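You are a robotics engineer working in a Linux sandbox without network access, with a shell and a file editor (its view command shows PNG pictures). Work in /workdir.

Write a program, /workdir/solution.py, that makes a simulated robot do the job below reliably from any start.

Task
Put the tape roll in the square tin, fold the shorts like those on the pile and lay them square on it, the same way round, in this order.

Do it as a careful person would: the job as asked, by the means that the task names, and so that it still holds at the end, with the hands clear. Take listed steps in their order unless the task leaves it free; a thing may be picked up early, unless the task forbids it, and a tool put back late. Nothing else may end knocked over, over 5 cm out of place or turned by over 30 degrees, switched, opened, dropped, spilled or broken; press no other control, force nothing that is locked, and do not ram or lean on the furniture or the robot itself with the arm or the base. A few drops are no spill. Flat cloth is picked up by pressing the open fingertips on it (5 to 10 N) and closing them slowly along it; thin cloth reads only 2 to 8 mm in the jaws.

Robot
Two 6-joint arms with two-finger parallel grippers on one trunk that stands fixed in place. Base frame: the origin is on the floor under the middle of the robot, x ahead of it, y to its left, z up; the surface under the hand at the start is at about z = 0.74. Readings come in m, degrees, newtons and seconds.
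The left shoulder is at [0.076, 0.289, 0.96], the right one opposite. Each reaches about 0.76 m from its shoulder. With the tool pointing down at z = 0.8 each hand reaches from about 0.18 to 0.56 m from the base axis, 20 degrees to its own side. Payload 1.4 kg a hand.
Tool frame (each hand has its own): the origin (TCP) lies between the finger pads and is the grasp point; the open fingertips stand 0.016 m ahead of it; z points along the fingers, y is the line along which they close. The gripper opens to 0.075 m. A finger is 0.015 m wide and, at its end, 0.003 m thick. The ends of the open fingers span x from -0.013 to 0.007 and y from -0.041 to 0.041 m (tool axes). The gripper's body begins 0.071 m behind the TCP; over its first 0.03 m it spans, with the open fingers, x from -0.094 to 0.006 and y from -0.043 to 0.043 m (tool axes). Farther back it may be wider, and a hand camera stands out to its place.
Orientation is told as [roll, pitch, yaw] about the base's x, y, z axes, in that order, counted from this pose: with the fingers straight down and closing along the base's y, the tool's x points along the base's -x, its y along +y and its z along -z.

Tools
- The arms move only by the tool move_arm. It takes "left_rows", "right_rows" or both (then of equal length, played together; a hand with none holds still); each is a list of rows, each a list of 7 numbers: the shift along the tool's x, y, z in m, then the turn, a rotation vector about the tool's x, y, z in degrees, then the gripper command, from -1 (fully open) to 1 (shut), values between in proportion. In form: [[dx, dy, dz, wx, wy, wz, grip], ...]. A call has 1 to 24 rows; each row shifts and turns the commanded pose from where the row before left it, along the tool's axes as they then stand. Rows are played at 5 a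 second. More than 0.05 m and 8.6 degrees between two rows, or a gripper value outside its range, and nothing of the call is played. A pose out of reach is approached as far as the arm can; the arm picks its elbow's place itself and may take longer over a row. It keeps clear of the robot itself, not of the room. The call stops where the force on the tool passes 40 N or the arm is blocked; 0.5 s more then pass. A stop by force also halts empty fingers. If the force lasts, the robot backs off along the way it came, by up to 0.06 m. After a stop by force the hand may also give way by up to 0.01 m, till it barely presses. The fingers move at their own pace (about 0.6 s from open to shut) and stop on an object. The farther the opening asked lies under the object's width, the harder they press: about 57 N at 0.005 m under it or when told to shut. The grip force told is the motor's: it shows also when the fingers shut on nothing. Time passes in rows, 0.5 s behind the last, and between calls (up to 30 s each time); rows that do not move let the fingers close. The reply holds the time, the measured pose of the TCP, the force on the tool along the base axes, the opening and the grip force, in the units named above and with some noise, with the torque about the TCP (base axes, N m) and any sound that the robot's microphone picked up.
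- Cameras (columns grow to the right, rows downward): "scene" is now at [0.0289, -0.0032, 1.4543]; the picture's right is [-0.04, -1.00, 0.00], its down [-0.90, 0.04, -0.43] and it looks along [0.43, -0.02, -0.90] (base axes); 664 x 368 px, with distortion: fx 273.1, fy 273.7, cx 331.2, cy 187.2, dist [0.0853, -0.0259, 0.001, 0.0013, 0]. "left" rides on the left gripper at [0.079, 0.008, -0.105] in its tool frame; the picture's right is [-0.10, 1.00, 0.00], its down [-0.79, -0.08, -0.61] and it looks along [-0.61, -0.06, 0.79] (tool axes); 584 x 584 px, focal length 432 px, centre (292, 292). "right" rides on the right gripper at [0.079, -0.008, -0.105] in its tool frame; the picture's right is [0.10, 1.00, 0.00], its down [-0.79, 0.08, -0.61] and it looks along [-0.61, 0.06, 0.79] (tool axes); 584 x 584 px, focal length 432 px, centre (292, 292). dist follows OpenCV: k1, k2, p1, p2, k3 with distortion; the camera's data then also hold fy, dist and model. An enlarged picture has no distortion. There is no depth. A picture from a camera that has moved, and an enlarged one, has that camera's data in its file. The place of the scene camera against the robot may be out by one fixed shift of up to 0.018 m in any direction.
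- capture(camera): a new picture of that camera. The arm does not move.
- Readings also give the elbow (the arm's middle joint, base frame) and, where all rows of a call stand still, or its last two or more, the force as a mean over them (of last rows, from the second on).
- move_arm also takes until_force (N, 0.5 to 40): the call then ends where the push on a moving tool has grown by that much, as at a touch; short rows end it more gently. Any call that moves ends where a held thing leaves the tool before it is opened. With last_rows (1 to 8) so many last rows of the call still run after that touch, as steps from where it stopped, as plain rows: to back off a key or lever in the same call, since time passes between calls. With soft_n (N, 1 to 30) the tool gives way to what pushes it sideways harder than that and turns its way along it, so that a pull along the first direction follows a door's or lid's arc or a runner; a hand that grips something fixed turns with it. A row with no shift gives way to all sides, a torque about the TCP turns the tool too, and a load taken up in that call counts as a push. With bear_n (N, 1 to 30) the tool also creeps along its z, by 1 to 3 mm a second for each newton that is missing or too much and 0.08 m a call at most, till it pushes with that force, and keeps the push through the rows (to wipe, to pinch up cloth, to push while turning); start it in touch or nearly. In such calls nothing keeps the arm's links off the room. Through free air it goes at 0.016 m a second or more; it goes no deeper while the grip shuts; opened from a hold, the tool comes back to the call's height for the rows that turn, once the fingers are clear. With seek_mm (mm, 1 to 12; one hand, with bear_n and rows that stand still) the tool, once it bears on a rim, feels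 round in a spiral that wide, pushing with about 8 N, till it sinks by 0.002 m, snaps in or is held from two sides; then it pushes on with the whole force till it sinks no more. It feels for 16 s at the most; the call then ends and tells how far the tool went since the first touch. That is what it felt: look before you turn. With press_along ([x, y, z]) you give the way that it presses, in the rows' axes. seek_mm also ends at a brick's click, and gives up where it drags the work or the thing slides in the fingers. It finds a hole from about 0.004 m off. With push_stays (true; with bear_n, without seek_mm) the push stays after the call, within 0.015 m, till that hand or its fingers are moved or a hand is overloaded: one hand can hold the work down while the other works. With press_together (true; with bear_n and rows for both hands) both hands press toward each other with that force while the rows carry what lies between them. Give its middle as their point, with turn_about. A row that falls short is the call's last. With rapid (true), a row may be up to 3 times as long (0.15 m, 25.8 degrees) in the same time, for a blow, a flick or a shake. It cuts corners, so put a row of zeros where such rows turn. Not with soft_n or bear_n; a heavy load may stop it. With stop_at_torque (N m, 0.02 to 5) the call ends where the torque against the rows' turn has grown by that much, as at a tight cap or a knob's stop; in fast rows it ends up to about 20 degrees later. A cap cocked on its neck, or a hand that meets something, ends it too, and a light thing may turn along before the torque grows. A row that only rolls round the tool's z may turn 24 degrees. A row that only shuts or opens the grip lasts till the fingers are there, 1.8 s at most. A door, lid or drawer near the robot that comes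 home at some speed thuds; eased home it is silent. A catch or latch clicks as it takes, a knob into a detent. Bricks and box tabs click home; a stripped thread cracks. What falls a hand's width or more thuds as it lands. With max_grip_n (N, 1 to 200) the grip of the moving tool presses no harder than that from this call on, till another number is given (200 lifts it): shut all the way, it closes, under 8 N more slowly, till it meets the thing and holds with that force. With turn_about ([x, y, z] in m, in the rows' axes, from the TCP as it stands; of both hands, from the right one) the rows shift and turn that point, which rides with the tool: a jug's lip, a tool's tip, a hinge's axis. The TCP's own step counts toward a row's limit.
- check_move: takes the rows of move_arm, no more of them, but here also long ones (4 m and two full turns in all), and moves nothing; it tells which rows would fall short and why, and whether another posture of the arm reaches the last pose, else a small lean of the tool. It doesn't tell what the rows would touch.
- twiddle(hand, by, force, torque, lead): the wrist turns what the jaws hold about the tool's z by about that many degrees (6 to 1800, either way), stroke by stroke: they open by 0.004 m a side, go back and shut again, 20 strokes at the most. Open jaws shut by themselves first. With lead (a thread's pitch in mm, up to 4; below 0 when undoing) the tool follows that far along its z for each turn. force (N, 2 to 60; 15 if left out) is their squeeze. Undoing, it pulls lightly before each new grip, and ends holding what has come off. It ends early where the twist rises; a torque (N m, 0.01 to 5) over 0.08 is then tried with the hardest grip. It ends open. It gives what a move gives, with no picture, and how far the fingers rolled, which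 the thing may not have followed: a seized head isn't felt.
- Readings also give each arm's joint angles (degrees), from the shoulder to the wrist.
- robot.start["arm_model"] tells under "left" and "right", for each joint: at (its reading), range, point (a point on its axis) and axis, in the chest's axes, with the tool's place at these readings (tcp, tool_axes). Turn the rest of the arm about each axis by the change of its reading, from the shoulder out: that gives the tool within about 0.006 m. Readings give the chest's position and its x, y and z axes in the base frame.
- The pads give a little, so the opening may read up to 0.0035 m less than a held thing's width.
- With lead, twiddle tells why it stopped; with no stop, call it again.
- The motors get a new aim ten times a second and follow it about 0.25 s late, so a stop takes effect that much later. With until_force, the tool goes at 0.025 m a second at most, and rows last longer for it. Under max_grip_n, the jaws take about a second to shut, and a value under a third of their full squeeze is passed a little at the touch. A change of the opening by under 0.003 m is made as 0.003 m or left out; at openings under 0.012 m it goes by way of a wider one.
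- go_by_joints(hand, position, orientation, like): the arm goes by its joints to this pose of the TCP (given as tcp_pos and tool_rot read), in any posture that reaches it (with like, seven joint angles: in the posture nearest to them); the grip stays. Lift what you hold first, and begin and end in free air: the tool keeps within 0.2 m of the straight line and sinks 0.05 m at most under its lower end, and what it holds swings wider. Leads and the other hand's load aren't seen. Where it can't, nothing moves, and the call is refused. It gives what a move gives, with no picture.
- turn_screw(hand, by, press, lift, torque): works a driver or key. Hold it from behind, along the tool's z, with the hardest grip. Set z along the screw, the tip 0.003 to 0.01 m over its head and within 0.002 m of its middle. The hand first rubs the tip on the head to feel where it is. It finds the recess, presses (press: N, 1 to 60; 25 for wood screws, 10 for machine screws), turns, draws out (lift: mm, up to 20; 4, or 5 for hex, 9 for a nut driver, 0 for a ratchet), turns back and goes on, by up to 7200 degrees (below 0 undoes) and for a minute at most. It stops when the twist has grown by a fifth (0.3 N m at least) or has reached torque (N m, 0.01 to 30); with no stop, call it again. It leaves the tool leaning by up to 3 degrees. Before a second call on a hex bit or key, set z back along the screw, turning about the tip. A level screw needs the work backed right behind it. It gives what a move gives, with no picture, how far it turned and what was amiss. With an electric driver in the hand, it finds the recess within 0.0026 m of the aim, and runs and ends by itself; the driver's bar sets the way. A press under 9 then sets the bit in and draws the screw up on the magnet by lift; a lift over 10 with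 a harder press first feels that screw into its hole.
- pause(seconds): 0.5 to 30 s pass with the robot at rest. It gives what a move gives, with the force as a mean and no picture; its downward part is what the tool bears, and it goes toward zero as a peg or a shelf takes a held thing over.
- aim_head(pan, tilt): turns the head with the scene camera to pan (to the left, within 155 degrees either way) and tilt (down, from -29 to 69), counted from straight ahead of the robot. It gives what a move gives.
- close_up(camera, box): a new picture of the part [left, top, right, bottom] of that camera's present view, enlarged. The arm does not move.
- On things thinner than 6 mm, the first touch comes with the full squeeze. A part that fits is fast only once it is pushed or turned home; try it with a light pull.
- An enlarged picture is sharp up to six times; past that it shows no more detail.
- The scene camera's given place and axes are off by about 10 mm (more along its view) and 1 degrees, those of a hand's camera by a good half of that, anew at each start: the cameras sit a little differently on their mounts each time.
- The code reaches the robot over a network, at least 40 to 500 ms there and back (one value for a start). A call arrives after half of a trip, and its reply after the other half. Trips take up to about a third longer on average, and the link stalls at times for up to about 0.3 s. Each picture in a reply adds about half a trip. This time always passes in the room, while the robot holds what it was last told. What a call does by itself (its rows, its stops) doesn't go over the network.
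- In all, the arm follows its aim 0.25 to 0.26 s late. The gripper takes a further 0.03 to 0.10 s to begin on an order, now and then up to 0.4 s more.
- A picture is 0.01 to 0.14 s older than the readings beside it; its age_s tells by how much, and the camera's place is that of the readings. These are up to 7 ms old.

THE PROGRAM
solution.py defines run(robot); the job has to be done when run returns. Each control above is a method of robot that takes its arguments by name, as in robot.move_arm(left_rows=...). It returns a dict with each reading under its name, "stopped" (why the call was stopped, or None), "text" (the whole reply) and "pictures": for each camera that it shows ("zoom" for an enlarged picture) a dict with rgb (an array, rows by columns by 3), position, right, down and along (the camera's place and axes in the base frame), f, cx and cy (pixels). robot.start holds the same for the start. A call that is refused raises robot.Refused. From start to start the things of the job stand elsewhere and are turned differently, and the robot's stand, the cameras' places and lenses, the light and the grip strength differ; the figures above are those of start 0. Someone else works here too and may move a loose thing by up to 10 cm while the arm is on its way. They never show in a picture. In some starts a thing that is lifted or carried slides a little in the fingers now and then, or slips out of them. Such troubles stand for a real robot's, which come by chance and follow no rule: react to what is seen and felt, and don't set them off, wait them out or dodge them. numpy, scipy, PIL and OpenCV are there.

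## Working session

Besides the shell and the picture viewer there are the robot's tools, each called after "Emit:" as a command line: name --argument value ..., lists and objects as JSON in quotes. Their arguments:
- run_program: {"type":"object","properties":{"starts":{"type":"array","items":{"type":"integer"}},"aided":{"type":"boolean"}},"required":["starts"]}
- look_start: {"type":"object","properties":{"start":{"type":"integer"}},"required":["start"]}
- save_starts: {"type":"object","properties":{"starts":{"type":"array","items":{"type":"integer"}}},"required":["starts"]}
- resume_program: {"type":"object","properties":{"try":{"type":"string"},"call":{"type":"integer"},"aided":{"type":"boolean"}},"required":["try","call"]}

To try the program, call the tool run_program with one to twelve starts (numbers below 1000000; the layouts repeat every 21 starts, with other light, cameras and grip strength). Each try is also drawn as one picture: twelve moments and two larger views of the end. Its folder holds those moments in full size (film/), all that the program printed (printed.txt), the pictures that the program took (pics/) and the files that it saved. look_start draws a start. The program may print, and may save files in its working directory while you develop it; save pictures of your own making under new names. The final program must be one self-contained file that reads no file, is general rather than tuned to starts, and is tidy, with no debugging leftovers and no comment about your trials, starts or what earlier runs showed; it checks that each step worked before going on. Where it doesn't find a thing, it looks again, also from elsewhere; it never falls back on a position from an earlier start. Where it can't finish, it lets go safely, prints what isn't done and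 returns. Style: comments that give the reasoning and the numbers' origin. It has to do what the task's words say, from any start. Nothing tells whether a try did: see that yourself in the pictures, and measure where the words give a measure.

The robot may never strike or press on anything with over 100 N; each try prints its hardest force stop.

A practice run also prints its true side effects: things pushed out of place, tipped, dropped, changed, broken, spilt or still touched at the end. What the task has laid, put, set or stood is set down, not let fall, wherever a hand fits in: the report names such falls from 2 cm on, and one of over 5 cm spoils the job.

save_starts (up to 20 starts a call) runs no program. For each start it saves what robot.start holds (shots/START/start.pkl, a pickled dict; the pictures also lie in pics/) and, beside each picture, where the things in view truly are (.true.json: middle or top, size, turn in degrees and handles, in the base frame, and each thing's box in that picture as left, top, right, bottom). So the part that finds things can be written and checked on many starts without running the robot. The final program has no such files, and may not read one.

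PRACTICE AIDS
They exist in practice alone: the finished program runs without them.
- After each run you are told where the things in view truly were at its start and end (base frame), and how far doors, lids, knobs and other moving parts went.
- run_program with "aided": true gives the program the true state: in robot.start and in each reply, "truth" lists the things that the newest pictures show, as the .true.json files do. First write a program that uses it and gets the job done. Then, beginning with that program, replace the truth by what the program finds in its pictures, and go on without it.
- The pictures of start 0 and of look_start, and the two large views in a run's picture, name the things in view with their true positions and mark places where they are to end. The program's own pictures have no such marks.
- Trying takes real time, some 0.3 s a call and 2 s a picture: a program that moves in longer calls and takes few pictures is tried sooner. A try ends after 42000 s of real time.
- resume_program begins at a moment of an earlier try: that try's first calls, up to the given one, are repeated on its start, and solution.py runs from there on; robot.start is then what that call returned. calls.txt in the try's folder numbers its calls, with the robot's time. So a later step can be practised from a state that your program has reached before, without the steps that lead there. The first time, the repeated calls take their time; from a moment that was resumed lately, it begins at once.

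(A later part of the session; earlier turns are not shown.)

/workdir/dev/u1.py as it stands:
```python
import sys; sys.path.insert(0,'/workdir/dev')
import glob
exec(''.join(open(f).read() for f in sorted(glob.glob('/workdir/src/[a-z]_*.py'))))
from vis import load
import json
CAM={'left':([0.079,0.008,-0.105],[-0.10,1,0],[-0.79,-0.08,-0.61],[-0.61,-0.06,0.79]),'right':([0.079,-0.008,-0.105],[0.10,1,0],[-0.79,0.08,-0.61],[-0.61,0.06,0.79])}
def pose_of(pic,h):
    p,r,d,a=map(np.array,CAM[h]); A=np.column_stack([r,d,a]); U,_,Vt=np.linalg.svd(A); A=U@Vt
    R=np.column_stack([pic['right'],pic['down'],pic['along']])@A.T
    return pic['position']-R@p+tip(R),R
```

```bash
cd /workdir && cat src/c_vision.py
```

```text
# -------------------------------------------------------------------- vision

LENGTH = 0.473  # of the shorts, from the waist edge to the hems
PLATE = 0.16  # the dark plate that carries the arms juts out this far, 0.11 above the table
CELL = 0.002  # of a top view: a little finer than the scene camera's pixels on the table


def project(pic, points):
    d = np.asarray(points, float) - pic["position"]
    depth = np.maximum(d @ pic["along"], 1e-3)
    x, y = d @ pic["right"] / depth, d @ pic["down"] / depth
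    if "dist" in pic:
        k1, k2, p1, p2, k3 = pic["dist"]
        r2 = np.minimum(x * x + y * y, 2.5)  # outside the picture the polynomial would fold back
        s = 1 + k1 * r2 + k2 * r2 ** 2 + k3 * r2 ** 3
        x, y = x * s + 2 * p1 * x * y + p2 * (r2 + 2 * x * x), y * s + p1 * (r2 + 2 * y * y) + 2 * p2 * x * y
    return np.stack([pic["f"] * x + pic["cx"], pic.get("fy", pic["f"]) * y + pic["cy"]], -1)


def ground(pic, pixels, z):
    """Where the rays through pixels of an undistorted picture meet the height z."""
    x, y = ((pixels - [pic["cx"], pic["cy"]]) / pic["f"]).T
    rays = pic["along"] + np.outer(x, pic["right"]) + np.outer(y, pic["down"])
    return pic["position"] + rays * ((z - pic["position"][2]) / np.minimum(rays[:, 2], -1e-3))[:, None]


def on_table(pic):
    """The place on the table for each pixel."""
    shape = pic["rgb"].shape
    return ground(pic, np.indices(shape[:2])[::-1].reshape(2, -1).T, TABLE).reshape(shape)


def moved(pic, shift, turn=(0, 0, 0), about=(0, 0, 0)):
    """The picture with its camera shifted, and turned (in radians) about a point."""
    Q = Rotation.from_rotvec(turn).as_matrix()
    return {**pic, "position": about + Q @ (np.asarray(pic["position"]) - about) + shift,
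            **{k: Q @ pic[k] for k in ("right", "down", "along")}}


def channels(rgb):
    return np.moveaxis(cv2.GaussianBlur(np.asarray(rgb, np.float32), (0, 0), 0.8), -1, 0)


def blue(rgb):
    """Cloth. The colour tests are ratios, for any light, with a floor against grain."""
    r, g, b = channels(rgb)
    return np.uint8(b - np.maximum(r, g) > 7 + 0.11 * b)


def red(rgb):
    r, g, b = channels(rgb)
    return np.uint8(r - np.maximum(g, b) > 8 + 0.3 * r)


def square(size):
    return np.ones((size, size), np.uint8)


class TopView:
    """A picture redrawn from above, as if all in it lay at the height z."""

    def __init__(self, pic, z, low=(0.05, -0.7), high=(1.05, 0.8)):
        self.low = np.array(low[:2])
        X, Y = np.meshgrid(np.arange(low[0], high[0], CELL), np.arange(low[1], high[1], CELL))
        pixels = np.float32(project(pic, np.stack([X, Y, np.full_like(X, z)], -1)))
        self.seen = cv2.remap(pic.get("free", np.ones(pic["rgb"].shape[:2], np.uint8)), pixels, None, cv2.INTER_NEAREST)
        self.rgb = cv2.remap(np.float32(pic["rgb"]), pixels, None, cv2.INTER_LINEAR)

    def cell(self, points):
        return (np.asarray(points)[..., :2] - self.low) / CELL

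    def place(self, cells):
        xy = self.low + np.asarray(cells, float) * CELL
        return np.concatenate([xy, np.zeros_like(xy[..., :1])], -1)


def find_tape(pic, **region):
    """The middle of the red ring, 0.05 across and 0.019 high, or None."""
    view = TopView(pic, TABLE + 0.01, **region)
    rings = cv2.findContours(red(view.rgb), cv2.RETR_EXTERNAL, cv2.CHAIN_APPROX_NONE)[0]
    found = []
    for ring in rings:
        m = cv2.moments(cv2.convexHull(ring))
        area = m["m00"] * CELL ** 2  # 0.002 from above, more with its side in view
        if 0.0012 < area < 0.0045 and cv2.minEnclosingCircle(ring)[1] * CELL < 0.045:
            found.append((abs(area - 0.0025), view.place([m["m10"] / m["m00"], m["m01"] / m["m00"]])))
    return min(found, key=lambda f: f[0])[1] if found else None


def find_tin(pic, least, **region):
    """The middle and heading of the tin, or None.

    Its colour is much like the table's, so it is found by its rim: four edges
    in a square of 0.108, 0.03 up, round a plain floor. Four clear edges score 1.
    """
    view = TopView(pic, TABLE + 0.03, **region)
    usable = cv2.erode(view.seen & ~(blue(view.rgb) | red(view.rgb)), square(7))
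    gy, gx = np.gradient(np.log(channels(view.rgb)[0] + 15) / 0.05)
    X, Y = np.meshgrid(*[np.arange(-40, 41) * CELL] * 2)

    def mean(contrast, where):
        return cv2.filter2D(np.float32(np.tanh(np.maximum(contrast, 0)) * usable), -1,
                            np.float32(where / where.sum()), borderType=cv2.BORDER_CONSTANT).clip(0)

    clutter = mean(np.hypot(gx, gy), np.hypot(X, Y) < 0.03)
    best = None
    for heading in range(-45, 45, 5):
        sides = [mean(abs(c * gx + s * gy) - abs(c * gy - s * gx),
                      (abs(c * X + s * Y - 0.054) < 0.0026) & (abs(c * Y - s * X) < 0.046))
                 for c, s, _ in (axes(heading + a)[0] for a in (0, 90, 180, 270))]
        _, score, _, cell = cv2.minMaxLoc(np.mean(np.sqrt(sides), axis=0) ** 2 - 0.5 * clutter)
        if score > least:
            least, best = score, (view.place(cell), heading)
    return best


class Cloth:
    """A patch of cloth in a scene picture, taken as an upright slab between two heights."""

    def __init__(self, view, contour, levels):
        self.view, self.levels = view, levels
        self.outline = view.place(contour[:, 0])
        self.area = cv2.contourArea(contour) * CELL ** 2
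        self.mask = mask = cv2.drawContours(np.zeros_like(view.seen), [contour], 0, 1, -1)
        outside, inside = (cv2.distanceTransform(m, cv2.DIST_L2, cv2.DIST_MASK_PRECISE) for m in (1 - mask, mask))
        self.field = cv2.GaussianBlur(outside - inside, (0, 0), 1.0) * CELL

    def distance(self, points):
        """How far the points lie outside the outline; below 0 inside."""
        cells = self.view.cell(points)[:, ::-1]
        within = np.clip(cells, 0, np.array(self.field.shape) - 1)
        return map_coordinates(self.field, within.T, order=1) + norm(cells - within) * CELL


def cloths(pic, low, high):
    """The garments that a scene picture shows whole, for edges this far above the table."""
    views = [TopView(pic, TABLE + z) for z in (low, high)]
    mask = cv2.morphologyEx(blue(views[0].rgb) & blue(views[1].rgb), cv2.MORPH_OPEN, square(3))
    found = [Cloth(views[0], c, (TABLE + low, TABLE + high))
             for c in cv2.findContours(mask, cv2.RETR_EXTERNAL, cv2.CHAIN_APPROX_NONE)[0]
             if cv2.contourArea(c) * CELL ** 2 > 0.04]  # folded shorts cover 0.07 square metres
    return [c for c in found if views[0].seen[cv2.dilate(c.mask, square(5)) > 0].all()]


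def edge(outline, out, start, end):
    """A point on the outline's side that faces `out`, between two fractions of its breadth, and its normal."""
    along = outline @ np.cross(Z, out)
    cuts = along.min() + np.ptp(along) * np.linspace(start, end, 16)
    strips = (outline[(along >= a) & (along <= b)] for a, b in zip(cuts, cuts[1:]))
    points = np.array([strip[np.argmax(strip @ out)] for strip in strips if len(strip)])
    dx, dy, x, y = cv2.fitLine(np.float32(points[:, :2] * 1000), cv2.DIST_HUBER, 0, 0.01, 0.001)[:, 0]
    normal = np.array([dy, -dx, 0], float)
    return np.array([x, y, 0]) / 1000, normal * np.sign(normal @ out)


class Frame:
    """Level axes that lie with a garment: u toward the waistband, v to the left."""

    def __init__(self, cloth, origin, heading):
        self.cloth, self.origin, self.heading = cloth, origin, heading
        self.u, self.v = axes(heading)

    def point(self, u, v, z=TABLE):
        return at(self.origin + u * self.u + v * self.v, z)

    def coordinates(self, points):
        return (points - self.origin) @ self.u, (points - self.origin) @ self.v


def pile_frame(cloth):
    """From the pile's near left corner, where its two folds meet.

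    The heading comes from the left and far sides: the near one also shows the lower pair.
    """
    outline = cloth.outline
    u, v = axes(min(range(-44, 45), key=lambda a: np.prod(np.ptp(outline @ np.transpose(axes(a)), axis=0))))
    near, (left, to_left), (_, ahead) = edge(outline, -u, 0.1, 0.8)[0], edge(outline, v, 0.15, 0.85), edge(outline, u, 0.5, 0.92)
    heading = (heading_of(to_left) - 90 + heading_of(ahead)) / 2
    u, v = axes(heading)
    return Frame(cloth, (near @ u) * u + (left @ v) * v, heading)


def shorts_frame(cloth):
    """From the middle of the flat shorts' waist edge, along the line that they are symmetric about."""
    outline = cloth.outline
    waist, ahead = edge(outline, axes(0)[0], 0.38, 0.62)
    upper = outline[(waist - outline) @ ahead < 0.4][::3]  # the robot's own plate may hide the hems
    tree = cKDTree(outline)

    def mismatch(x):
        v = axes(x[0])[1]
        return tree.query(upper - 2 * np.outer(upper @ v - x[1], v))[0]

    across = upper @ axes(heading_of(ahead))[1]
    heading, middle = least_squares(mismatch, [heading_of(ahead), (across.max() + across.min()) / 2],
                                    x_scale=[1, 0.005], loss="soft_l1", f_scale=0.003).x
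    u, v = axes(heading)
    top = outline[(abs(outline @ v - middle) < 0.15) & (outline @ u > np.max(outline @ u) - 0.04)]
    return Frame(cloth, np.median(top @ u) * u + middle * v, heading)


def with_hems(cloth, shorts):
    """The shorts' patch, with the legs continued to their full length where the robot's dark plate hides them."""
    view = cloth.view
    bright = channels(view.rgb).min(axis=0)
    hidden = np.uint8(bright < 0.5 * np.median(bright[cv2.dilate(cloth.mask, square(21)) > cloth.mask]))
    hidden = cv2.dilate(cv2.morphologyEx(hidden & ~blue(view.rgb), cv2.MORPH_OPEN, square(11)), square(9))
    rows, columns = np.indices(hidden.shape)
    u, v = shorts.coordinates(view.place(np.stack([columns, rows], -1)))
    mask = cloth.mask.copy()
    strips = np.round(v / CELL)
    legs = np.unique(strips[(mask > 0) & (cv2.dilate(hidden, square(7)) > 0)])
    mask[(hidden > 0) & np.isin(strips, legs) & (u > -LENGTH) & (u < -LENGTH / 2)] = 1
    return Cloth(view, max(cv2.findContours(mask, cv2.RETR_EXTERNAL, cv2.CHAIN_APPROX_NONE)[0], key=len), cloth.levels)


def mount_error(pic, point, R):
    """How far a hand's camera sits from its given place (tool axes), or None.

    It is the shift that puts the open fingertips where they show against cloth.
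    """
    tips = np.array([point - tip(R) + R @ [0.007, y, 0.016] for y in (-0.039, 0.039)])
    bright = channels(pic["rgb"]).max(axis=0)
    cloth = cv2.medianBlur(blue(pic["rgb"]), 5)
    if not cloth.any():
        return None
    dark = cv2.morphologyEx(np.uint8(bright < np.median(bright[cloth > 0])) & ~cloth, cv2.MORPH_OPEN, square(7))
    seen = []
    for corner in project(pic, tips).astype(int) - 80:  # a centimetre of error is about 30 pixels
        _, labels, stats, _ = cv2.connectedComponentsWithStats(dark[corner[1]:corner[1] + 200, corner[0]:corner[0] + 160])
        if len(stats) < 2:
            return None
        rows, columns = np.nonzero(labels == 1 + np.argmax(stats[1:, cv2.CC_STAT_AREA]))
        seen.append(corner + [columns[rows < rows.min() + 4].mean(), rows.min() - 1])
    fit = least_squares(lambda d: (project(moved(pic, R @ d), tips) - seen).ravel(), np.zeros(3), x_scale=0.01)
    return fit.x if abs(fit.fun).max() < 8 else None


def free_view(pic, point, R, opening):
    """The part of a hand's picture that its fingers and its body leave free."""
    def pixels(corners):
        return project(pic, point - tip(R) + np.array(corners) @ R.T).astype(np.int32)

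    free = np.zeros(pic["rgb"].shape[:2], np.uint8)
    free[4:pixels([[0.006, 0, -0.045]])[0, 1], 4:-4] = 1
    finger = np.array([[0.007, 0.037, 0.016], [0.007, 0.042, 0.016], [-0.013, 0.036, 0.016],
                       [-0.05, 0.034, -0.06], [0.007, 0.066, -0.045]]) - [0, (OPEN - opening) / 2, 0]
    for side in (-1, 1):
        hull = cv2.convexHull(pixels(finger * [1, side, 1]))
        cv2.polylines(cv2.fillPoly(free, [hull], 0), [hull], True, 0, 30)
    return free


def cloth_mask(pic):
    """The cloth in a hand's picture, and where it could show."""
    cloth = cv2.medianBlur(blue(pic["rgb"]), 7)
    bright = channels(pic["rgb"]).max(axis=0)
    bright /= np.percentile(bright[cloth > 0], 70) if cloth.any() else 255
    plate = np.uint8((bright < 0.7) & (on_table(pic)[..., 0] < PLATE + (0.07 if pic["position"][0] < PLATE + 0.04 else -0.04))) & ~cloth
    free = pic["free"] & ~cv2.dilate(cv2.morphologyEx(plate, cv2.MORPH_OPEN, square(17)), square(21))
    # Deep shade on cloth and the gaps between its layers are too dark to show a colour.
    cloth |= (bright < 0.2) & cv2.dilate(cloth, square(61))
    cloth |= cv2.morphologyEx(cloth, cv2.MORPH_CLOSE, square(31)) & (bright < 0.5)
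    patches = cv2.connectedComponents(free & ~cloth)[1]
    cloth |= (np.bincount(patches.ravel(), (bright < 0.5).ravel() - 0.9) > 0)[patches]
    patches = cv2.connectedComponents(cv2.morphologyEx(cloth & free, cv2.MORPH_CLOSE, square(9)))[1]
    large = np.bincount(patches.ravel(), blue(pic["rgb"]).ravel()) > 2000  # not the blue specks about the room
    return np.uint8(large[patches] & (patches > 0)), cv2.erode(free, square(5))


def locate(pic, point, R, garments, likely=(0.02, 0.02, 0.009, 0.045, 0.045, 0.055)):
    """The true pose, among the scene picture's garments, of a hand that reads (point, R), or None.

    The hand is shifted, and turned about its wrist, where most of its error
    arises, till the cloth's edges in its picture fall on their outlines.
    The likely sizes of shift and turn are in m and radians.
    """
    cloth, free = cloth_mask(pic)
    wrist = point - (HAND + WRIST / 2) * R[:, 2]

    def sample(mask, spacing):
        pixels = np.argwhere(mask)[:, ::-1]
        return pixels[np.unique(pixels // spacing @ [1000, 1], return_index=True)[1]]

    def distance(error, pixels):
        """From the outlines, against the doubt that grows with slant (for the cloth's height) and range."""
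        camera = moved(pic, *np.split(error * likely, 2), wrist)
        rays = ground(camera, pixels, TABLE) - camera["position"]
        doubt = 0.001 + 0.003 * norm(rays[:, :2]) / abs(rays[:, 2]) + 0.005 * np.minimum(norm(rays), 0.6)
        return np.min([g.distance(ground(camera, pixels, z)) for g in garments for z in g.levels], axis=0) / doubt

    area, rim = sample(free, 20), sample((cv2.dilate(cloth, square(3)) - cloth) & free, 10)
    if len(rim) < 25:
        return None
    sign = np.where(cloth[area[:, 1], area[:, 0]], 1, -1)

    def refined(error):
        """Neighbours on an edge err alike, so each counts half; the arctangent mutes strays, gently at first."""
        for reach in (2, 1):
            fit = least_squares(lambda e: np.r_[reach * np.arctan(distance(e, rim) / 2 / reach), e], error, max_nfev=20)
            error = fit.x
        return fit

    # An outline with steps in it nearly fits in several ways, so the best of many guesses are all followed up.
    guesses = sorted(np.random.default_rng(0).normal(size=(400, 6)) * [1.5, 1.5, 1, 1, 1, 1],
                     key=lambda error: np.clip(distance(error, area) * sign, 0, 3).sum() + error @ error)
    fit = min(map(refined, guesses[:12]), key=lambda f: f.cost)
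    shift, turn = np.split(fit.x * likely, 2)
    Q = Rotation.from_rotvec(turn).as_matrix()
    fitting = np.mean(abs(distance(fit.x, rim)) < 1.5)
    effect = np.c_[np.eye(3), np.cross(np.eye(3), point - wrist).T] * likely
    unsure = np.sqrt(np.diag(effect @ np.linalg.inv(fit.jac.T @ fit.jac) @ effect.T))  # large along a lone straight edge
    return (wrist + shift + Q @ (point - wrist), Q @ R) if fitting > 0.7 and unsure.max() < 0.009 else None
```

```bash
cd /workdir && cat dev/build.py dev/hook.py dev/e6.py dev/logs.sh dev/piles.py; ls runs | tail -15; ls dev
```

```text
"""build.py [experiment] : joins the parts into solution.py"""
import sys,glob,pickle
s=''.join(open(f).read() for f in sorted(glob.glob('/workdir/src/[a-z]_*.py')))
if len(sys.argv)>1:
    L=pickle.load(open('/workdir/dev/layouts.pkl','rb'))
    s+=open('/workdir/dev/hook.py').read().replace('@PILES@',str([[round(float(x),4) for x in (*L[k]['o'][:2],L[k]['ppsi'])] for k in range(20)]))+open(f'/workdir/dev/{sys.argv[1]}.py').read()
open('/workdir/solution.py','w').write(s)


# ==== development only
import sys, pickle, builtins, time, traceback
LOG = open('log.txt', 'w')
def log(*a): builtins.print(*a, file=LOG, flush=True)
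HEMS = [[0.2965, 0.1975], [0.2695, 0.2555], [0.275, 0.2665], [0.214, 0.186], [0.2865, 0.2805], [0.2135, 0.282], [0.2965, 0.16], [0.277, 0.29], [0.246, 0.276], [0.187, 0.174], [0.271, 0.274], [0.255, 0.306], [0.306, 0.226], [0.194, 0.1845], [0.282, 0.234], [0.2935, 0.173], [0.212, 0.1665], [0.243, 0.248], [0.2285, 0.203], [0.2945, 0.293]]
PILES = @PILES@
def things(r):
    t = r.get("truth", []); return t["things"] if isinstance(t, dict) else t
def mm(v): return "(" + ",".join(f"{1000*x:.0f}" for x in v) + ")"
class G: pass
def setup(robot):
    G.robot = robot; G.k = None
    if not things(robot.start): log("pile ?"); return
    t = [t for t in things(robot.start) if t["name"] == "blue work shorts"][0]; C = np.array(t["own_corners"])
    hem = at((C[0] + C[1]) / 2, 0); G.k = int(np.argmin([norm(hem[:2] - q) for q in HEMS]))
    G.shorts = Frame(None, hem, heading_of((C[2] + C[3]) / 2 - hem)); x, y, a = PILES[G.k]; G.pile = Frame(None, np.array([x, y, 0]), a)
    log("pile", G.k, x, y, a)
def report(tag, frame, zoom=True):
    c = project(G.scene, frame.point(0.2, -0.15))
    r = G.robot.close_up(camera="scene", box=[int(c[0] - 130), max(0, int(c[1] - 90)), int(c[0] + 130), int(c[1] + 100)])
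    for t in things(r):
        if t["name"] == "blue work shorts":
            C = np.array(t["own_corners"] + [t["neck"]]); a, b = frame.coordinates(C)
            log(tag, " ".join(f"{n}({x*100:.1f},{y*100:.1f},{(c[2]-TABLE)*100:.1f})" for n, x, y, c in zip(("HL", "HR", "WR", "WL", "N"), a, b, C)), "top", t["top_z"], t["lies_open"], "w", mm([G.job.arms.width(h) * 10 for h in SIDE]))
def wrap(cls, name, after):
    f = getattr(cls, name)
    def g(self, *a, **k):
        r = f(self, *a, **k); after(self, r, *a, **k); return r
    setattr(cls, name, g)
def _play(self, r, paths, **k):
    if not r: log("  PLAY failed", round(self.reply["time"], 1), self.reply["stopped"], [(k, v) for k, v in self.reply.items() if "reach" in k])
wrap(Arms, "play", _play)
wrap(Job, "sight", lambda s, r, P, *a: log("  sight", *[h[0] + mm(p - P[h][0]) + mm(P[h][1] @ turn_between(P[h][1], R) / 1000) for h, (p, R) in r.items()]))
wrap(Job, "check_cameras", lambda s, r: log("  mount", {h[0]: mm(v) for h, v in s.mount.items()}))
wrap(Job, "pick_tape", lambda s, r, *a: log("  pick", r, mm(s.arms.pose("right")[0]), s.arms.width("right")))
wrap(Job, "place_tape", lambda s, r, *a: log("  place", mm(s.arms.pose("right")[0]), s.arms.width("right"), s.arms.reply["time"]))
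wrap(Job, "pinch", lambda s, r, poses, *a: log("  pinch", *[f"{h[0]} w={s.arms.width(h)*1000:.1f} d={mm(r[h][0]-p)} r={np.round(R@turn_between(R,r[h][1])).astype(int)} F={G.press[h]}" for h, (p, R) in poses.items()]))
_locate = locate
def locate(pic, point, R, garments):
    r = _locate(pic, point, R, garments); log("    locate", None if r is None else mm(r[0] - point)); return r
class Spy:
    def __init__(s, r): s.r = r
    def __getattr__(s, n): return getattr(s.r, n)
    def move_arm(s, **k):
        t = s.r.pause(seconds=0.5)["time"] if k.get("rapid") and getattr(G, "timing", 0) else None
        r = s.r.move_arm(**k)
        if t: log("    rapid", len(k["left_rows"]), round(r["time"] - t, 2))
        if r["stopped"]: log("    stop", round(r["time"], 1), r["stopped"][:70])
        return r
wrap(Job, "scene_picture", lambda s, r: setattr(G, "scene", r))
wrap(Job, "withdraw", lambda s, r: log("  withdraw", round(s.arms.reply["time"]), *[sys.exc_info()[1]] * (sys.exc_info()[1] is not None)))
_grip = Arms.grip
def _g(s, hands, *a, **k):
    G.press = {h: np.round(np.r_[s.reply[h + "_force"], 100 * np.array(s.reply[h + "_wrist_torque"])]).astype(int) for h in SIDE}
    return _grip(s, hands, *a, **k)
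Arms.grip = _g
_init = Job.__init__
def _i(s, robot):
    setup(robot); G.job = s; _init(s, Spy(robot))
Job.__init__ = _i
def widths(): return mm([G.job.arms.width(h) * 10 for h in SIDE])
def pile_of(): return G.pile if G.k is not None else G.seen
def _taken(s, r): G.seen = r[0]; log("  lifted", widths())
wrap(Job, "take_up", _taken)
wrap(Job, "fold_in_half", lambda s, r: G.k is None or report("folded", G.shorts))
wrap(Job, "swing_down", lambda s, r, swing: log("landed", mm(G.seen.coordinates(swing[-1]["left"][0])), widths()))
def _mid(s, r, pile):
    log("  covers", r); report("mid", pile_of())
    for h in SIDE: s.robot.capture(camera=h)
wrap(Job, "covers_far_edge", _mid)
_check = Job.check_stack
def _c(s, pile):
    s.arms.park(); report("end", pile_of()); _check(s, pile)
Job.check_stack = _c
r=$1; shift; for d in $(ls -d runs/${r}_start* | sort -t t -k3 -n); do echo -n "== ${d##*start} "; grep -vE "${1:-locate \(|mount}" $d/log.txt | sed -E 's/stopped in //; s/ hand\): the held thing.*/)/; s/^pile ([0-9]+).*/L\1/; s/ r=\[[^]]*\] F=\[[^]]*\]//g; s/'"'"'//g' | tr -s ' ' | cut -c1-190 | tr '\n' '|' | sed -E 's/\|( ?(landed|laid|end|folded|mid|slid))/\n\1/g'; echo; done
"""piles.py run idx cols res [kind] : top-down views in the pile's frame from the idx-th zooms, with the pile's first outline"""
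exec(open('/workdir/dev/u1.py').read())
run=sys.argv[1]; idx=[int(i) for i in sys.argv[2].split(',')]; cols=int(sys.argv[3]); res=float(sys.argv[4]) if len(sys.argv)>4 else 0.0016; kind=sys.argv[5] if len(sys.argv)>5 else 'zoom'
ds=sorted(glob.glob(f'runs/{run}_start*'),key=lambda d:int(d.split('start')[1])); ims=[]
for i in idx:
  for d in ds:
    zs=sorted(glob.glob(d+f'/pics/*{kind}.png'))
    if len(zs)<abs(i): continue
    first=load(sorted(glob.glob(d+'/pics/*scene.png'))[1]); f=pile_frame(min(cloths(first,*PILED),key=lambda c:c.area))
    B,A=np.meshgrid(np.arange(0.06,-0.38,-res),np.arange(0.35,-0.06,-res)); W=f.point(0,0,0.772)+A[...,None]*f.u+B[...,None]*f.v
    top=lambda pic: cv2.remap(pic['rgb'],np.float32(project(pic,W)),None,cv2.INTER_CUBIC)
    im=top(load(zs[i])); m=blue(im)>0; im=np.clip(255*(im/255.)**1.0*170/np.median(im[...,2][m]),0,255).astype(np.uint8)
    c=max(cv2.findContours(blue(top(first)),cv2.RETR_EXTERNAL,cv2.CHAIN_APPROX_NONE)[0],key=cv2.contourArea)
    for x,y in c[::3,0]: im[y,x]=(255,0,0)
    cv2.line(im,(5,25),(5+int(0.025/res),25),(255,0,0),2)
    cv2.putText(im,d.split('start')[1],(3,14),0,0.5,(255,0,0),2); ims.append(im)
while len(ims)%cols: ims.append(np.zeros_like(ims[0]))
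cv2.imwrite('m0.png',np.vstack([np.hstack(ims[i:i+cols]) for i in range(0,len(ims),cols)])[...,::-1])
021_start120
021_start121
021_start124
022_start130
022_start131
022_start132
022_start133
022_start135
022_start136
022_start137
022_start138
022_start139
022_start140
022_start143
022_start144
areas.py
build.py
calib.py
chain.py
chain2.py
chain3.py
dry.py
dry2.py
e1.py
e2.py
e2b.py
e3.py
e4.py
e5.py
e6.py
gap.py
hook.py
kin.py
layouts.pkl
lib0.py
lib1.py
loc.py
loc2.py
loc3.py
loc4.py
loc5.py
loc6.py
loc7.py
logs.sh
mont.py
opt.py
opt3.py
own.npy
p1.py
p2.py
p3.py
p4.py
p5.py
p5b.py
p6.py
p7.py
par.npy
par1.npy
par2.npy
piles.py
pin.py
q1.py
q2.py
q3.py
q4.py
q5.py
q6.py
r1.py
r2.py
r3.py
see1.py
see2.py
t1.py
t2.py
t3.py
t4.py
t5.py
t6.py
tops.py
u1.py
vis.py
```

```bash
cd /workdir && cat dev/loc3.py dev/dry2.py; bash dev/logs.sh 022 "zzzz" | head -120
```

```text
"""loc3.py run : locate on the pictures taken with the cloth in hand"""
exec(open('/workdir/dev/loc.py').read().split('if __name__')[0])
import pickle
L=pickle.load(open('/tmp/l_new.pkl','rb')); locate2.__defaults__=((0.015,0.012,0.004,0.02,0.02,0.03),)
def case(d,n):
    f=glob.glob(f'{d}/pics/{int(n):03d}_*.png')[0]; h=f.split('_')[-1][:-4]; pic=load(f); p,R=pose_of(pic,h)
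    m=[l for l in open(d+'/log.txt') if 'mount' in l][0]; m=np.array(eval(eval(m.split('mount')[1])[h[0]]))/1000
    pic=moved(pic,R@m); free=free_view(pic,p,R,0.007)
    e=[L[k][0][0] for k in L if k[0]==d and os.path.exists(f'{d}/pics/{k[1]:03d}_{h}.png') and abs(pose_of(load(f'{d}/pics/{k[1]:03d}_{h}.png'),h)[1][2,1])>0.4][-1]
    pic=moved(pic,e[:3],e[3:],p); p=p+e[:3]; R=Rotation.from_rotvec(e[3:]).as_matrix()@R
    pile=pile_frame(min(cloths(load(sorted(glob.glob(d+'/pics/*scene.png'))[1]),*PILED),key=lambda c:c.area))
    pic['free']=free&((on_table(pic)-p)@pile.u<0.05)
    return pic,p,R,(pile.cloth,)
from multiprocessing import Pool
args=[f"{sys.argv[1]}s{d.split('start')[1]}:{int(sorted(glob.glob(d+f'/pics/*{h}.png'))[-1].split('/')[-1][:3])}" for d in sorted(glob.glob(f'runs/{sys.argv[1]}_start*')) for h in SIDE]
out=Pool(2).map(draw,args); print('\n'.join(t for t,_ in out)); ims=[cv2.resize(i,(250,250),interpolation=cv2.INTER_AREA) for _,i in out]
cv2.imwrite('m0.png',np.vstack([np.hstack(ims[i:i+6]) for i in range(0,len(ims),6)])[...,::-1])
"""dry run of solution.py with a perfect robot and faked hand vision"""
import sys, json, pickle, glob, numpy as np, cv2
ns={}; exec(compile(open('solution.py').read(),'solution.py','exec'),ns)
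from scipy.spatial.transform import Rotation as Rot
def balls(h,p,R):
    g=ns; q,_=g['joints'](h,p+g['tip'](R),R); out,ac=g['axes'](q[0]); up,fo,li=(g['rot'](ac,-r)@out for r in (90-q[1],103.76-q[1]-q[2],90-q[1]-q[2]-q[3]))
    S=g['base'](h)+0.02*out; E=S+0.264*up; W=E+0.2522*fo; V=W+0.074*li; t=np.linspace(0,1,8)[:,None]; T=lambda x,z:p+R@[x,0,z]
    return [(n,a+t*(b-a),r) for n,a,b,r in (('up',S,E,.045),('fore',E,W,.035),('wr',W,V,.04),('j6',V,T(-.044,-.11),.035),('body',T(-.075,-.085),T(-.01,-.085),.025),('cam',T(0,-.1),T(.079,-.105),.015))]
def gap(A,B): return min((round(float(np.linalg.norm(a[:,None]-b,axis=2).min()-r-s),3),n,m) for n,a,r in balls('left',*A) for m,b,s in balls('right',*B))
class Fake:
    class Refused(Exception): pass
    def __init__(s,k):
        s.start=pickle.load(open(f'shots/{k}/start.pkl','rb')); s.start['truth']=json.load(open(f'shots/{k}/pics/000_scene.true.json'))['things']
        s.start['pictures']['scene']=pickle.load(open(f'runs/013_start{k}/data.pkl','rb'))['park','scene']['pic'] if k>7 else pickle.load(open(f'runs/003_start{k+21}/views.pkl','rb'))['scene']['pictures']['scene']
        s.r=dict(s.start); s.t=0; s.n=0; s.bad=[]; s.gaps={}
        s.P={h:(np.array(s.r[h+'_tcp_pos']),Rot.from_euler('xyz',s.r[h+'_tool_rot'],degrees=True).as_matrix()@ns['DOWN']) for h in ('left','right')}
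    def move_arm(s,left_rows=None,right_rows=None,rapid=False,**kw):
        k=3 if rapid else 1; s.r=dict(s.r); s.n+=1; tr={h:[s.P[h]]*24 for h in s.P}
        for h,rows in (('left',left_rows),('right',right_rows)):
            if not rows: continue
            assert len(rows)<=24; p,R=s.P[h]
            for i,r in enumerate(rows):
                assert np.linalg.norm(r[:3])<=0.05*k and np.linalg.norm(r[3:6])<=8.6*k and -1<=r[6]<=1,r
                p=p+R@r[:3]; R=R@Rot.from_rotvec(r[3:6],degrees=True).as_matrix()
                tr[h][i]=(p,R); q,L=ns['joints'](h,p+ns['tip'](R),R)
                if L>0.514 or (abs(q[3:])>[88,88,118]).any():
                    import traceback; s.bad.append((h[0],[f.name for f in traceback.extract_stack() if f.name not in ('g','play','move_arm','run','<module>')][-3:],round(L,3),q[3:].round()))
            s.P[h]=(p,R); s.r[h+'_tcp_pos']=list(p); s.r[h+'_tool_rot']=list(Rot.from_matrix(R@ns['DOWN']).as_euler('xyz',degrees=True)); n=len(rows)
            if kw.get('max_grip_n'): s.tape=kw['max_grip_n']<100
            s.r[h+'_width']=max(0.049 if s.__dict__.get('tape') else 0.014,(1-rows[-1][6])*0.0375)
        import traceback; w='/'.join([f.name for f in traceback.extract_stack() if f.name not in ('g','play','move_arm','run','<module>')][:2])
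        s.gaps[w]=min([s.gaps.get(w,(1,))]+[gap(tr['left'][i],tr['right'][i])+(i,n) for i in range(n)])
        s.t+=0.2*n+0.8; s.r['time']=s.t
        return s.r
    def __getattr__(s,n): return lambda **kw: s.r
J=ns['Job']; ns['locate']=lambda pic,p,R,g:(p+SH,R); ns['mount_error']=lambda *a:np.zeros(3); J.centre_over=lambda s,f,**k:True; J.covers_far_edge=lambda s,p:True; J.check_stack=lambda s,p:s.arms.park()
ft=ns['find_tape']; pt=J.place_tape; pi=J.pinch
def place(s,tin): pt(s,tin); ns['find_tape']=lambda pic,**k: tin[0]
def pinch(s,poses,*a,**k):
    r=pi(s,poses,*a,**k); pic=F.r['pictures']['scene']
    if not F.__dict__.get('half'):
        F.half=True; f=ns['shorts_frame'](max(ns['cloths'](pic,0.003,0.007),key=lambda c:c.area)); pic['rgb']=pic['rgb'].copy()
        cv2.fillPoly(pic['rgb'],[ns['project'](pic,[f.point(a,b) for a,b in ((0.05,0.005),(0.05,0.4),(-0.55,0.4),(-0.55,0.005))]).astype(np.int32)],(150,145,125))
    return r
J.place_tape=place; J.pinch=pinch
for k in sys.argv[2:] or range(20):
    SH=np.array(eval(sys.argv[1])); ns['find_tape']=ft; F=Fake(int(k)); ns['run'](F); print(k,'t',round(F.t),'calls',F.n,len(F.bad),{str(b[:2]):b[2:] for b in F.bad} or '',{k:v for k,v in F.gaps.items() if v[0]<0.045} or '')
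== 130 L4| mount {l: (-1,-1,4), r: (-0,-4,-3)}| pick True (390,-122,746) 0.0478| place (365,-301,749) 0.0478 39.8| withdraw 46| locate (-4,-12,1)| sight l(4,11,-5)(1,0,1)| locate (-9,6,-0)| sight l(9,-6,3)(-0,-1,1)| pinch l w=2.3 d=(5,-4,1)
folded HL(0.1,-29.9,2.1) HR(0.3,-31.8,0.2) WR(47.9,-19.5,0.5) WL(46.7,-18.4,1.6) N(47.5,-0.3,1.7) top 0.771 0.51 w (750,747)| locate (-4,4,16)| locate (0,9,9)| locate (-0,2,15)| locate (4,12,7)| sight l(1,-4,-5)(2,2,3) r(-5,-13,-10)(-1,3,-2)| locate (6,-10,5)| locate (-3,10,-1)| locate (6,-11,5)| sight l(-7,11,-10)(0,4,2) r(5,-6,-0)(-0,-0,-2)| stop 112.9 row 5 (left)| pinch l w=7.8 d=(-3,-5,8) r w=6.7 d=(-5,2,-2)| lifted (71,64)
landed (141,-65) (69,62)| covers True
mid HL(21.3,-27.9,3.1) HR(23.4,-29.0,3.7) WR(29.7,-19.3,2.6) WL(27.3,-19.8,5.1) N(28.8,-1.3,5.8) top 0.827 0.29 w (69,62)
end HL(18.4,-27.8,3.3) HR(20.5,-28.8,4.1) WR(26.5,-18.9,3.7) WL(24.1,-19.6,5.1) N(25.4,-0.7,5.7) top 0.81 0.3 w (747,750)|
== 131 L5| mount {l: (0,1,4), r: (-5,1,6)}| pick True (337,-171,747) 0.048| place (300,-286,751) 0.048 37.4| withdraw 44| locate (14,6,1)| locate (14,6,0)| sight l(-15,-9,-3)(-0,1,2)| locate (20,7,0)| locate (21,7,-0)| sight l(-21,-6,5)(1,1,1)| pinch l w=2.4 d=(3,-6,3)
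folded HL(-0.3,-30.7,1.8) HR(0.2,-31.8,0.2) WR(48.0,-19.6,0.5) WL(46.8,-19.4,1.7) N(47.5,-0.9,2.2) top 0.771 0.51 w (752,748)| locate (15,11,4)| locate (12,12,4)| locate (16,10,3)| locate (15,13,3)| sight l(-19,-7,-10)(2,1,3) r(-15,-12,-5)(3,2,1)| locate (19,-3,2)| locate (15,15,-5)| locate (18,-5,2)| locate (15,16,-5)| sight l(-19,7,-4)(0,2,-1) r(-16,-14,5)(3,1,-2)| stop 108.2 row 4 (right)| stop 110.3 row 4 (left)| pinch l w=6.8 d=(-2,-5,3) r w=8.4 d=(-5,1,-6)| lifted (68,84)
landed (167,-77) (64,84)| covers True
mid HL(21.4,-29.5,2.0) HR(22.9,-30.5,2.7) WR(29.9,-17.3,1.7) WL(27.1,-19.4,4.5) N(28.1,-0.3,5.8) top 0.822 0.31 w (64,84)
end HL(18.7,-29.6,3.4) HR(19.8,-30.6,4.4) WR(27.2,-17.4,3.6) WL(23.9,-19.4,4.6) N(25.0,-0.2,5.9) top 0.803 0.32 w (752,752)|
== 132 L6| mount {l: (-1,1,-4), r: (-0,-2,-3)}| pick True (338,-272,747) 0.0485| place (422,-370,821) 0.0485 40.0| withdraw 50| pick True (339,-274,746) 0.0485| place (424,-369,820) 0.0485 74.5| withdraw 84| pick True (323,-322,746) 0.0492| place (434,-391,750) 0.0492 105.9| withdraw 112| locate (-3,-2,7)| sight l(4,-1,-9)(2,3,-1)| locate (-2,16,-1)| locate (-2,16,-0)| sight l(-0,-20,-2)(-1,0,-1)| pinch l w=3.8 d=(1,-9,4)
folded HL(1.0,-32.0,1.9) HR(0.1,-31.8,0.2) WR(48.0,-19.7,0.4) WL(47.7,-18.5,1.5) N(47.7,-0.3,1.8) top 0.771 0.51 w (749,749)| locate (1,-25,16)| locate (-3,25,-1)| locate None| locate (-7,25,2)| locate (-5,6,18)| locate None| locate (-4,11,18)| sight l(3,-8,-28)(5,3,-0) r(4,-26,-12)(-1,1,2)| locate (-1,-7,2)| locate (-5,13,-2)| locate (-4,14,-2)| sight l(-0,7,-7)(-0,6,-0) r(2,-13,-4)(2,0,0)| stop 183.8 row 4 (left)| pinch l w=4.8 d=(6,-6,5) r w=7.9 d=(-2,2,3)| pinch l w=7.4 d=(5,-3,4)| lifted (72,77)
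landed (101,-44) (70,46)| covers True
mid HL(14.4,-21.1,3.3) HR(20.2,-25.8,3.3) WR(30.5,-13.2,2.0) WL(28.5,-13.1,4.8) N(26.0,4.6,5.0) top 0.818 0.29 w (70,46)
end HL(13.5,-21.9,3.3) HR(18.5,-27.5,3.4) WR(27.5,-14.8,3.6) WL(25.1,-14.7,5.1) N(23.5,2.8,6.1) top 0.813 0.31 w (746,749)|
== 133 L7| mount {l: (-2,4,17), r: (-4,-4,3)}| pick True (445,-109,742) 0.0486| place (502,-253,747) 0.0486 39.8| withdraw 46| locate (5,13,-2)| locate (5,14,-1)| sight l(-3,-17,-3)(-0,-1,-2)| locate (9,-18,-0)| locate (9,-19,-1)| sight l(-8,18,5)(2,-0,-1)| stop 72.5 row 6 (left)| pinch l w=2.9 d=(1,-9,-2)
folded HL(0.3,-32.4,1.9) HR(0.2,-31.8,0.2) WR(47.9,-19.4,0.5) WL(46.4,-18.0,1.4) N(46.9,-1.1,3.1) top 0.783 0.5 w (749,749)| locate (1,15,-5)| locate (-10,13,3)| locate (-1,15,-6)| locate (-8,19,-1)| sight l(-1,-14,2)(2,-2,0) r(9,-19,6)(-0,-2,-1)| locate (-2,-14,-2)| locate (-1,4,-5)| sight l(1,13,1)(-0,1,-2) r(-1,-3,-1)(2,-3,1)| pinch l w=4.8 d=(8,-2,-2) r w=4.8 d=(1,6,1)| stop 122.3 row 2 (left)| stop 124.8 row 6 (left)| stop 127.2 row 6 (left)| pinch l w=8.6 d=(1,-6,-3) r w=7.0 d=(-8,4,-4)| lifted (86,70)
landed (168,-77) (74,67)| covers True
mid HL(15.3,-24.3,3.3) HR(18.7,-28.7,3.2) WR(30.0,-17.1,2.3) WL(27.1,-18.7,4.4) N(28.9,-0.5,6.1) top 0.835 0.31 w (74,67)
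end HL(12.2,-24.3,3.3) HR(15.7,-28.6,3.3) WR(26.7,-16.8,3.7) WL(23.8,-18.4,4.5) N(25.1,0.1,6.2) top 0.804 0.32 w (749,746)|
== 135 L9| mount {l: (-1,1,1), r: (-3,-0,-2)}| pick True (244,-208,743) 0.0491| place (254,-325,748) 0.0491 42.9| withdraw 49| locate (-8,20,-2)| locate (-9,21,-1)| sight l(7,-22,-2)(-1,-1,-2)| locate (5,1,1)| sight l(-4,-2,-3)(0,0,-1)| pinch l w=1.9 d=(4,7,4)
folded HL(0.0,-32.8,1.6) HR(0.3,-31.8,0.1) WR(47.9,-19.4,0.4) WL(46.6,-19.6,1.1) N(47.2,-1.4,2.6) top 0.771 0.51 w (745,750)| locate (-8,22,-8)| locate (-14,18,-2)| locate (-9,21,-7)| locate (-15,21,-3)| sight l(8,-17,1)(-1,-2,0) r(12,-22,-2)(-2,-1,-1)| locate (-11,6,1)| locate (-7,-1,-6)| sight l(8,-4,-3)(0,-1,-2) r(5,-1,3)(-0,-1,-0)| pinch l w=4.4 d=(12,-7,4) r w=8.2 d=(-2,3,-1)| stop 119.5 row 4 (left)| stop 121.5 row 4 (left)| pinch l w=7.1 d=(-0,-10,3)| lifted (70,80)
landed (224,-86) (70,63)| covers False
mid HL(21.7,-28.5,0.1) HR(23.5,-30.1,1.5) WR(29.6,-16.7,0.3) WL(28.1,-17.8,2.2) N(28.5,0.2,2.9) top 0.817 0.29 w (70,63)
landed (224,-86) (66,61)| covers False
mid HL(21.6,-29.1,0.1) HR(23.2,-30.3,0.9) WR(29.5,-16.7,0.3) WL(28.0,-18.1,2.2) N(28.5,-0.0,2.7) top 0.821 0.29 w (66,61)
landed (224,-86) (66,61)| covers True
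mid HL(21.7,-29.0,0.1) HR(23.3,-30.1,0.7) WR(29.6,-16.5,0.3) WL(28.0,-17.9,2.0) N(28.5,0.2,2.6) top 0.816 0.29 w (66,61)
end HL(18.4,-29.7,1.6) HR(19.6,-31.3,2.2) WR(26.2,-17.0,1.0) WL(24.7,-18.7,3.7) N(25.1,-0.7,5.8) top 0.804 0.31 w (750,750)| withdraw 183 the shorts stand out past the pile by 5 cm|
== 136 L10| mount {l: (-0,5,-1), r: (-4,-1,2)}| pick True (424,-96,743) 0.0495| place (367,-300,747) 0.0495 42.8| withdraw 49| locate (9,8,-0)| sight l(-9,-9,-3)(-1,-0,-0)| locate (13,-31,1)| locate (14,-32,0)| sight l(-13,33,4)(3,1,-0)| pinch l w=2.0 d=(-1,1,-1)
folded HL(0.2,-29.9,2.6) HR(0.2,-31.8,0.2) WR(47.8,-19.4,0.6) WL(47.0,-18.1,1.6) N(47.4,-0.1,1.5) top 0.77 0.51 w (749,749)| locate (11,2,-11)| locate (1,4,-8)| sight l(-12,-1,3)(-1,-2,-0) r(-3,-4,3)(-0,-2,0)| locate (3,-23,-2)| locate (5,-7,-8)| locate (4,-26,-1)| sight l(-7,24,-2)(-1,-1,-1) r(-3,10,6)(5,-1,0)| stop 117.0 row 6 (left)| pinch l w=4.7 d=(3,-5,2) r w=7.8 d=(-4,2,-4)| pinch l w=7.0 d=(2,-2,0)| lifted (66,74)
landed (169,-64) (66,62)| covers True
mid HL(20.0,-28.9,2.9) HR(22.4,-29.8,3.5) WR(30.4,-18.2,1.2) WL(28.8,-18.6,4.5) N(29.2,0.3,4.9) top 0.828 0.3 w (66,62)
end HL(17.2,-28.8,3.3) HR(19.4,-29.6,3.9) WR(27.7,-18.0,3.8) WL(25.4,-18.2,5.3) N(25.5,0.8,5.1) top 0.805 0.31 w (749,749)|
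== 137 L11| mount {l: (-7,-0,4), r: (4,-2,-3)}| pick True (399,-56,746) 0.0482| place (384,-259,751) 0.0481 38.2| withdraw 44| locate (-9,12,-1)| locate (-9,13,-1)| sight l(9,-17,-4)(-1,-1,-1)| locate (-11,-28,-0)| locate (-11,-29,-0)| sight l(11,26,3)(3,-1,-0)| pinch l w=6.4 d=(-0,-7,-1)
folded HL(-0.9,-32.5,1.8) HR(0.1,-31.8,0.2) WR(48.0,-19.6,0.4) WL(46.2,-21.4,0.6) N(47.3,-2.7,2.9) top 0.772 0.52 w (750,750)| locate (-14,11,-10)| locate (-26,21,3)| locate (-13,11,-11)| locate (-26,26,3)| sight l(11,-7,5)(-1,-2,0) r(21,-25,-7)(0,2,-1)| locate (-20,-16,-2)| locate (-12,-2,1)| locate (-23,-17,0)| locate (-11,-1,0)| sight l(23,16,-3)(-1,-0,-2) r(12,6,-1)(-1,0,-4)| stop 114.2 row 4 (right)| pinch l w=7.0 d=(7,-3,3) r w=6.1 d=(2,3,-1)| lifted (68,60)
landed (191,-77) (64,58)| covers True
mid HL(20.2,-31.1,2.9) HR(21.5,-29.3,3.6) WR(31.1,-15.9,0.5) WL(28.4,-20.5,2.9) N(30.2,-1.4,5.0) top 0.823 0.32 w (64,58)| PLAY failed 141.5 None [(left hand out of reach, approached as far as the arm can, "row 1 (row 1: the arm cant take that pose from this posture; short by 0.0 m and 3.0 degrees)")]
end HL(17.4,-31.4,3.1) HR(18.6,-29.3,4.0) WR(28.6,-16.0,3.5) WL(25.2,-20.7,4.1) N(26.3,-1.3,5.7) top 0.803 0.33 w (749,748)|
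== 138 L12| mount {l: (-2,5,-0), r: (-9,1,11)}| pick True (345,-150,745) 0.0477| place (475,-316,750) 0.0477 38.2| withdraw 44| locate (3,7,-0)| sight l(-1,-10,-4)(0,0,-2)| locate (0,-14,-0)| sight l(-0,12,-2)(1,-0,-2)| stop 64.3 row 4 (left)| stop 67.4 row 5 (left)| pinch l w=2.8 d=(3,-8,4)
folded HL(0.8,-33.2,1.6) HR(0.1,-31.8,0.2) WR(47.9,-19.6,0.6) WL(46.4,-15.9,1.4) N(46.9,-1.1,3.3) top 0.793 0.5 w (749,748)| locate (-2,14,1)| locate (6,13,-7)| locate (-3,15,0)| locate (8,16,-9)| sight l(6,-17,17)(2,-3,1) r(-10,-13,3)(0,-1,1)| locate (-4,-11,2)| locate (1,-2,-6)| sight l(6,10,-1)(-0,2,-2) r(-3,2,0)(2,-0,-3)| stop 106.6 row 3 (left)| pinch l w=6.6 d=(4,-2,-0) r w=4.5 d=(-0,1,-2)| pinch r w=7.0 d=(-1,1,-3)| lifted (63,69)
landed (77,-46) (48,69)| covers True
mid HL(13.2,-26.8,3.3) HR(17.1,-28.5,3.3) WR(24.2,-21.2,3.5) WL(25.3,-20.3,4.9) N(27.3,-2.2,3.7) top 0.844 0.27 w (48,69)
end HL(13.2,-26.9,3.3) HR(17.1,-28.7,3.4) WR(24.2,-21.2,3.5) WL(23.6,-21.1,5.0) N(26.5,-2.2,4.6) top 0.813 0.3 w (745,749)|
== 139 L13| mount {l: (2,2,-2), r: (9,-5,-1)}| pick True (363,-110,746) 0.0496| place (374,-379,749) 0.0493 46.0| withdraw 52| locate (19,23,-1)| locate (20,23,0)| sight l(-20,-24,-2)(-2,1,1)| locate (3,-11,0)| sight l(-3,6,-4)(-0,1,2)| stop 77.8 row 6 (left)| pinch l w=5.8 d=(1,-3,5)
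folded HL(-0.4,-32.6,1.8) HR(0.1,-31.8,0.2) WR(48.1,-19.7,0.3) WL(46.9,-20.6,0.8) N(47.5,-2.2,2.7) top 0.772 0.52 w (748,750)| locate (19,20,-6)| locate (-19,39,-19)| locate (13,19,-4)| locate (-24,37,-15)| sight l(-15,-16,-4)(-3,1,-0) r(18,-42,-5)(2,-1,-3)| locate (-1,1,1)| locate (-1,-23,-6)| locate (4,-27,-7)| sight l(-1,-1,-2)(-2,2,-1) r(-6,26,2)(3,-3,-1)| stop 133.9 row 4 (left)| stop 136.4 row 5 (left)| pinch l w=7.0 d=(8,-6,4) r w=1.9 d=(15,12,7)| pinch r w=7.9 d=(-5,5,2)| lifted (65,50)
landed (161,-76) (42,48)| covers True
mid HL(22.2,-28.5,0.6) HR(26.5,-27.0,1.5) WR(33.3,-9.1,0.2) WL(31.4,-12.5,1.4) N(27.3,6.2,2.5) top 0.813 0.31 w (40,50)
end HL(20.0,-30.0,3.4) HR(23.6,-27.7,3.9) WR(30.5,-9.4,2.4) WL(28.6,-13.1,3.6) N(23.9,5.4,2.5) top 0.806 0.32 w (747,745)| withdraw 190 the shorts stand out past the pile by 3 cm|
== 140 L14| mount {l: (-2,2,9), r: (-5,7,4)}| pick True (364,-197,743) 0.049| place (399,-331,748) 0.049 39.1| withdraw 45| locate (5,28,-1)| locate (6,29,-1)| sight l(-7,-31,-2)(-2,-0,-1)| locate (-1,-7,0)| sight l(4,6,5)(1,-1,-1)| pinch l w=1.9 d=(0,3,-1)
folded HL(-0.4,-32.4,1.6) HR(0.3,-31.8,0.1) WR(48.0,-19.3,0.4) WL(46.5,-20.5,0.8) N(47.2,-2.0,2.8) top 0.771 0.51 w (746,750)| locate (6,27,-10)| locate (-6,31,-2)| locate (4,26,-9)| locate (-9,33,1)| sight l(-6,-25,2)(-2,-1,-0) r(6,-34,-7)(-0,1,-3)| locate (-12,1,-2)| locate (-4,10,-3)| sight l(10,-0,-1)(-1,1,-3) r(1,-10,-2)(-1,0,-3)| pinch l w=4.5 d=(7,-5,3) r w=3.5 d=(3,5,2)| pinch l w=8.0 d=(4,-6,0) r w=7.0 d=(-3,3,-0)| lifted (75,69)
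landed (171,-88) (78,67)| covers True
mid HL(19.5,-30.8,2.2) HR(21.1,-32.8,2.2) WR(29.3,-16.7,3.2) WL(25.0,-20.5,4.6) N(25.5,-2.3,7.4) top 0.832 0.3 w (78,67)
end HL(16.2,-30.8,3.2) HR(17.6,-32.6,3.5) WR(25.4,-16.4,3.7) WL(21.1,-20.2,4.4) N(21.8,-1.6,6.7) top 0.81 0.31 w (750,747)| withdraw 164 the shorts stand out past the pile by 3 cm|
== 143 L17| mount {l: (9,6,2), r: (-5,1,10)}| pick True (323,-205,743) 0.0493| place (272,-338,748) 0.0493 32.4| withdraw 38| locate (-13,-9,4)| locate (-11,-9,3)| sight l(13,7,-5)(1,-0,-0)| locate (7,4,0)| sight l(-6,-5,3)(0,-1,-1)| pinch l w=3.2 d=(-3,-9,-0)
folded HL(0.8,-31.5,2.5) HR(0.2,-31.8,0.3) WR(48.1,-19.7,0.5) WL(47.0,-17.4,1.3) N(47.3,-0.7,2.4) top 0.78 0.51 w (745,751)| locate (-20,-4,7)| locate (-15,16,6)| locate (-17,-5,5)| locate (-12,16,6)| sight l(15,6,-11)(5,-1,2) r(11,-17,-11)(2,4,-2)| locate (-4,-15,1)| locate (-0,2,1)| locate (-7,-15,2)| sight l(5,16,-5)(1,2,-1) r(5,2,-1)(0,3,-4)| stop 99.3 row 3 (right)| stop 101.2 row 4 (right)| stop 103.3 row 4 (left)| pinch l w=6.8 d=(-2,-4,4) r w=4.3 d=(-2,5,0)| pinch r w=7.2 d=(-2,-2,-3)| lifted (68,68)
landed (197,-59) (65,65)| covers True
mid HL(18.7,-31.3,2.0) HR(19.8,-31.2,3.1) WR(29.2,-19.8,0.5) WL(26.1,-22.6,3.2) N(29.9,-3.7,3.9) top 0.833 0.3 w (65,65)
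end HL(15.9,-31.6,2.8) HR(16.9,-31.1,4.0) WR(26.8,-19.7,3.4) WL(23.1,-22.3,4.1) N(26.3,-3.3,5.8) top 0.8 0.32 w (749,747)|
== 144 L18| mount {l: (-5,-3,2), r: (-4,-6,9)}| pick True (375,-222,748) 0.0484| place (329,-362,751) 0.0484 42.9| withdraw 49| locate (7,32,-1)| locate (8,31,-2)| sight l(-6,-35,-1)(-3,0,3)| locate (-7,-17,-0)| locate (-7,-18,0)| sight l(5,17,-4)(1,-0,2)| pinch l w=3.5 d=(1,-6,4)
folded HL(0.2,-32.6,1.7) HR(0.2,-31.8,0.1) WR(47.8,-19.5,0.4) WL(46.8,-19.6,1.2) N(47.3,-1.4,2.5) top 0.771 0.51 w (750,746)| locate (5,26,-12)| locate (-3,32,-1)| locate (-0,32,-10)| locate (-4,33,1)| sight l(-1,-28,2)(-2,-1,0) r(0,-35,-7)(0,1,-2)| locate (-11,2,-8)| locate (6,10,-1)| locate (2,9,-1)| sight l(9,0,6)(-4,0,0) r(-4,-10,-3)(-1,2,-3)| stop 135.1 row 2 (right)| pinch l w=9.0 d=(0,-3,-0) r w=5.9 d=(0,4,2)| lifted (77,57)
landed (146,-95) (59,57)| covers True
mid HL(20.2,-30.6,2.0) HR(22.3,-30.5,2.4) WR(30.0,-18.8,0.6) WL(28.9,-19.4,3.5) N(29.5,-1.3,5.5) top 0.819 0.3 w (55,57)
end HL(17.7,-30.5,3.4) HR(19.6,-30.0,4.1) WR(27.5,-18.0,3.5) WL(25.4,-18.7,4.7) N(25.4,-0.1,5.9) top 0.806 0.32 w (746,750)|
```

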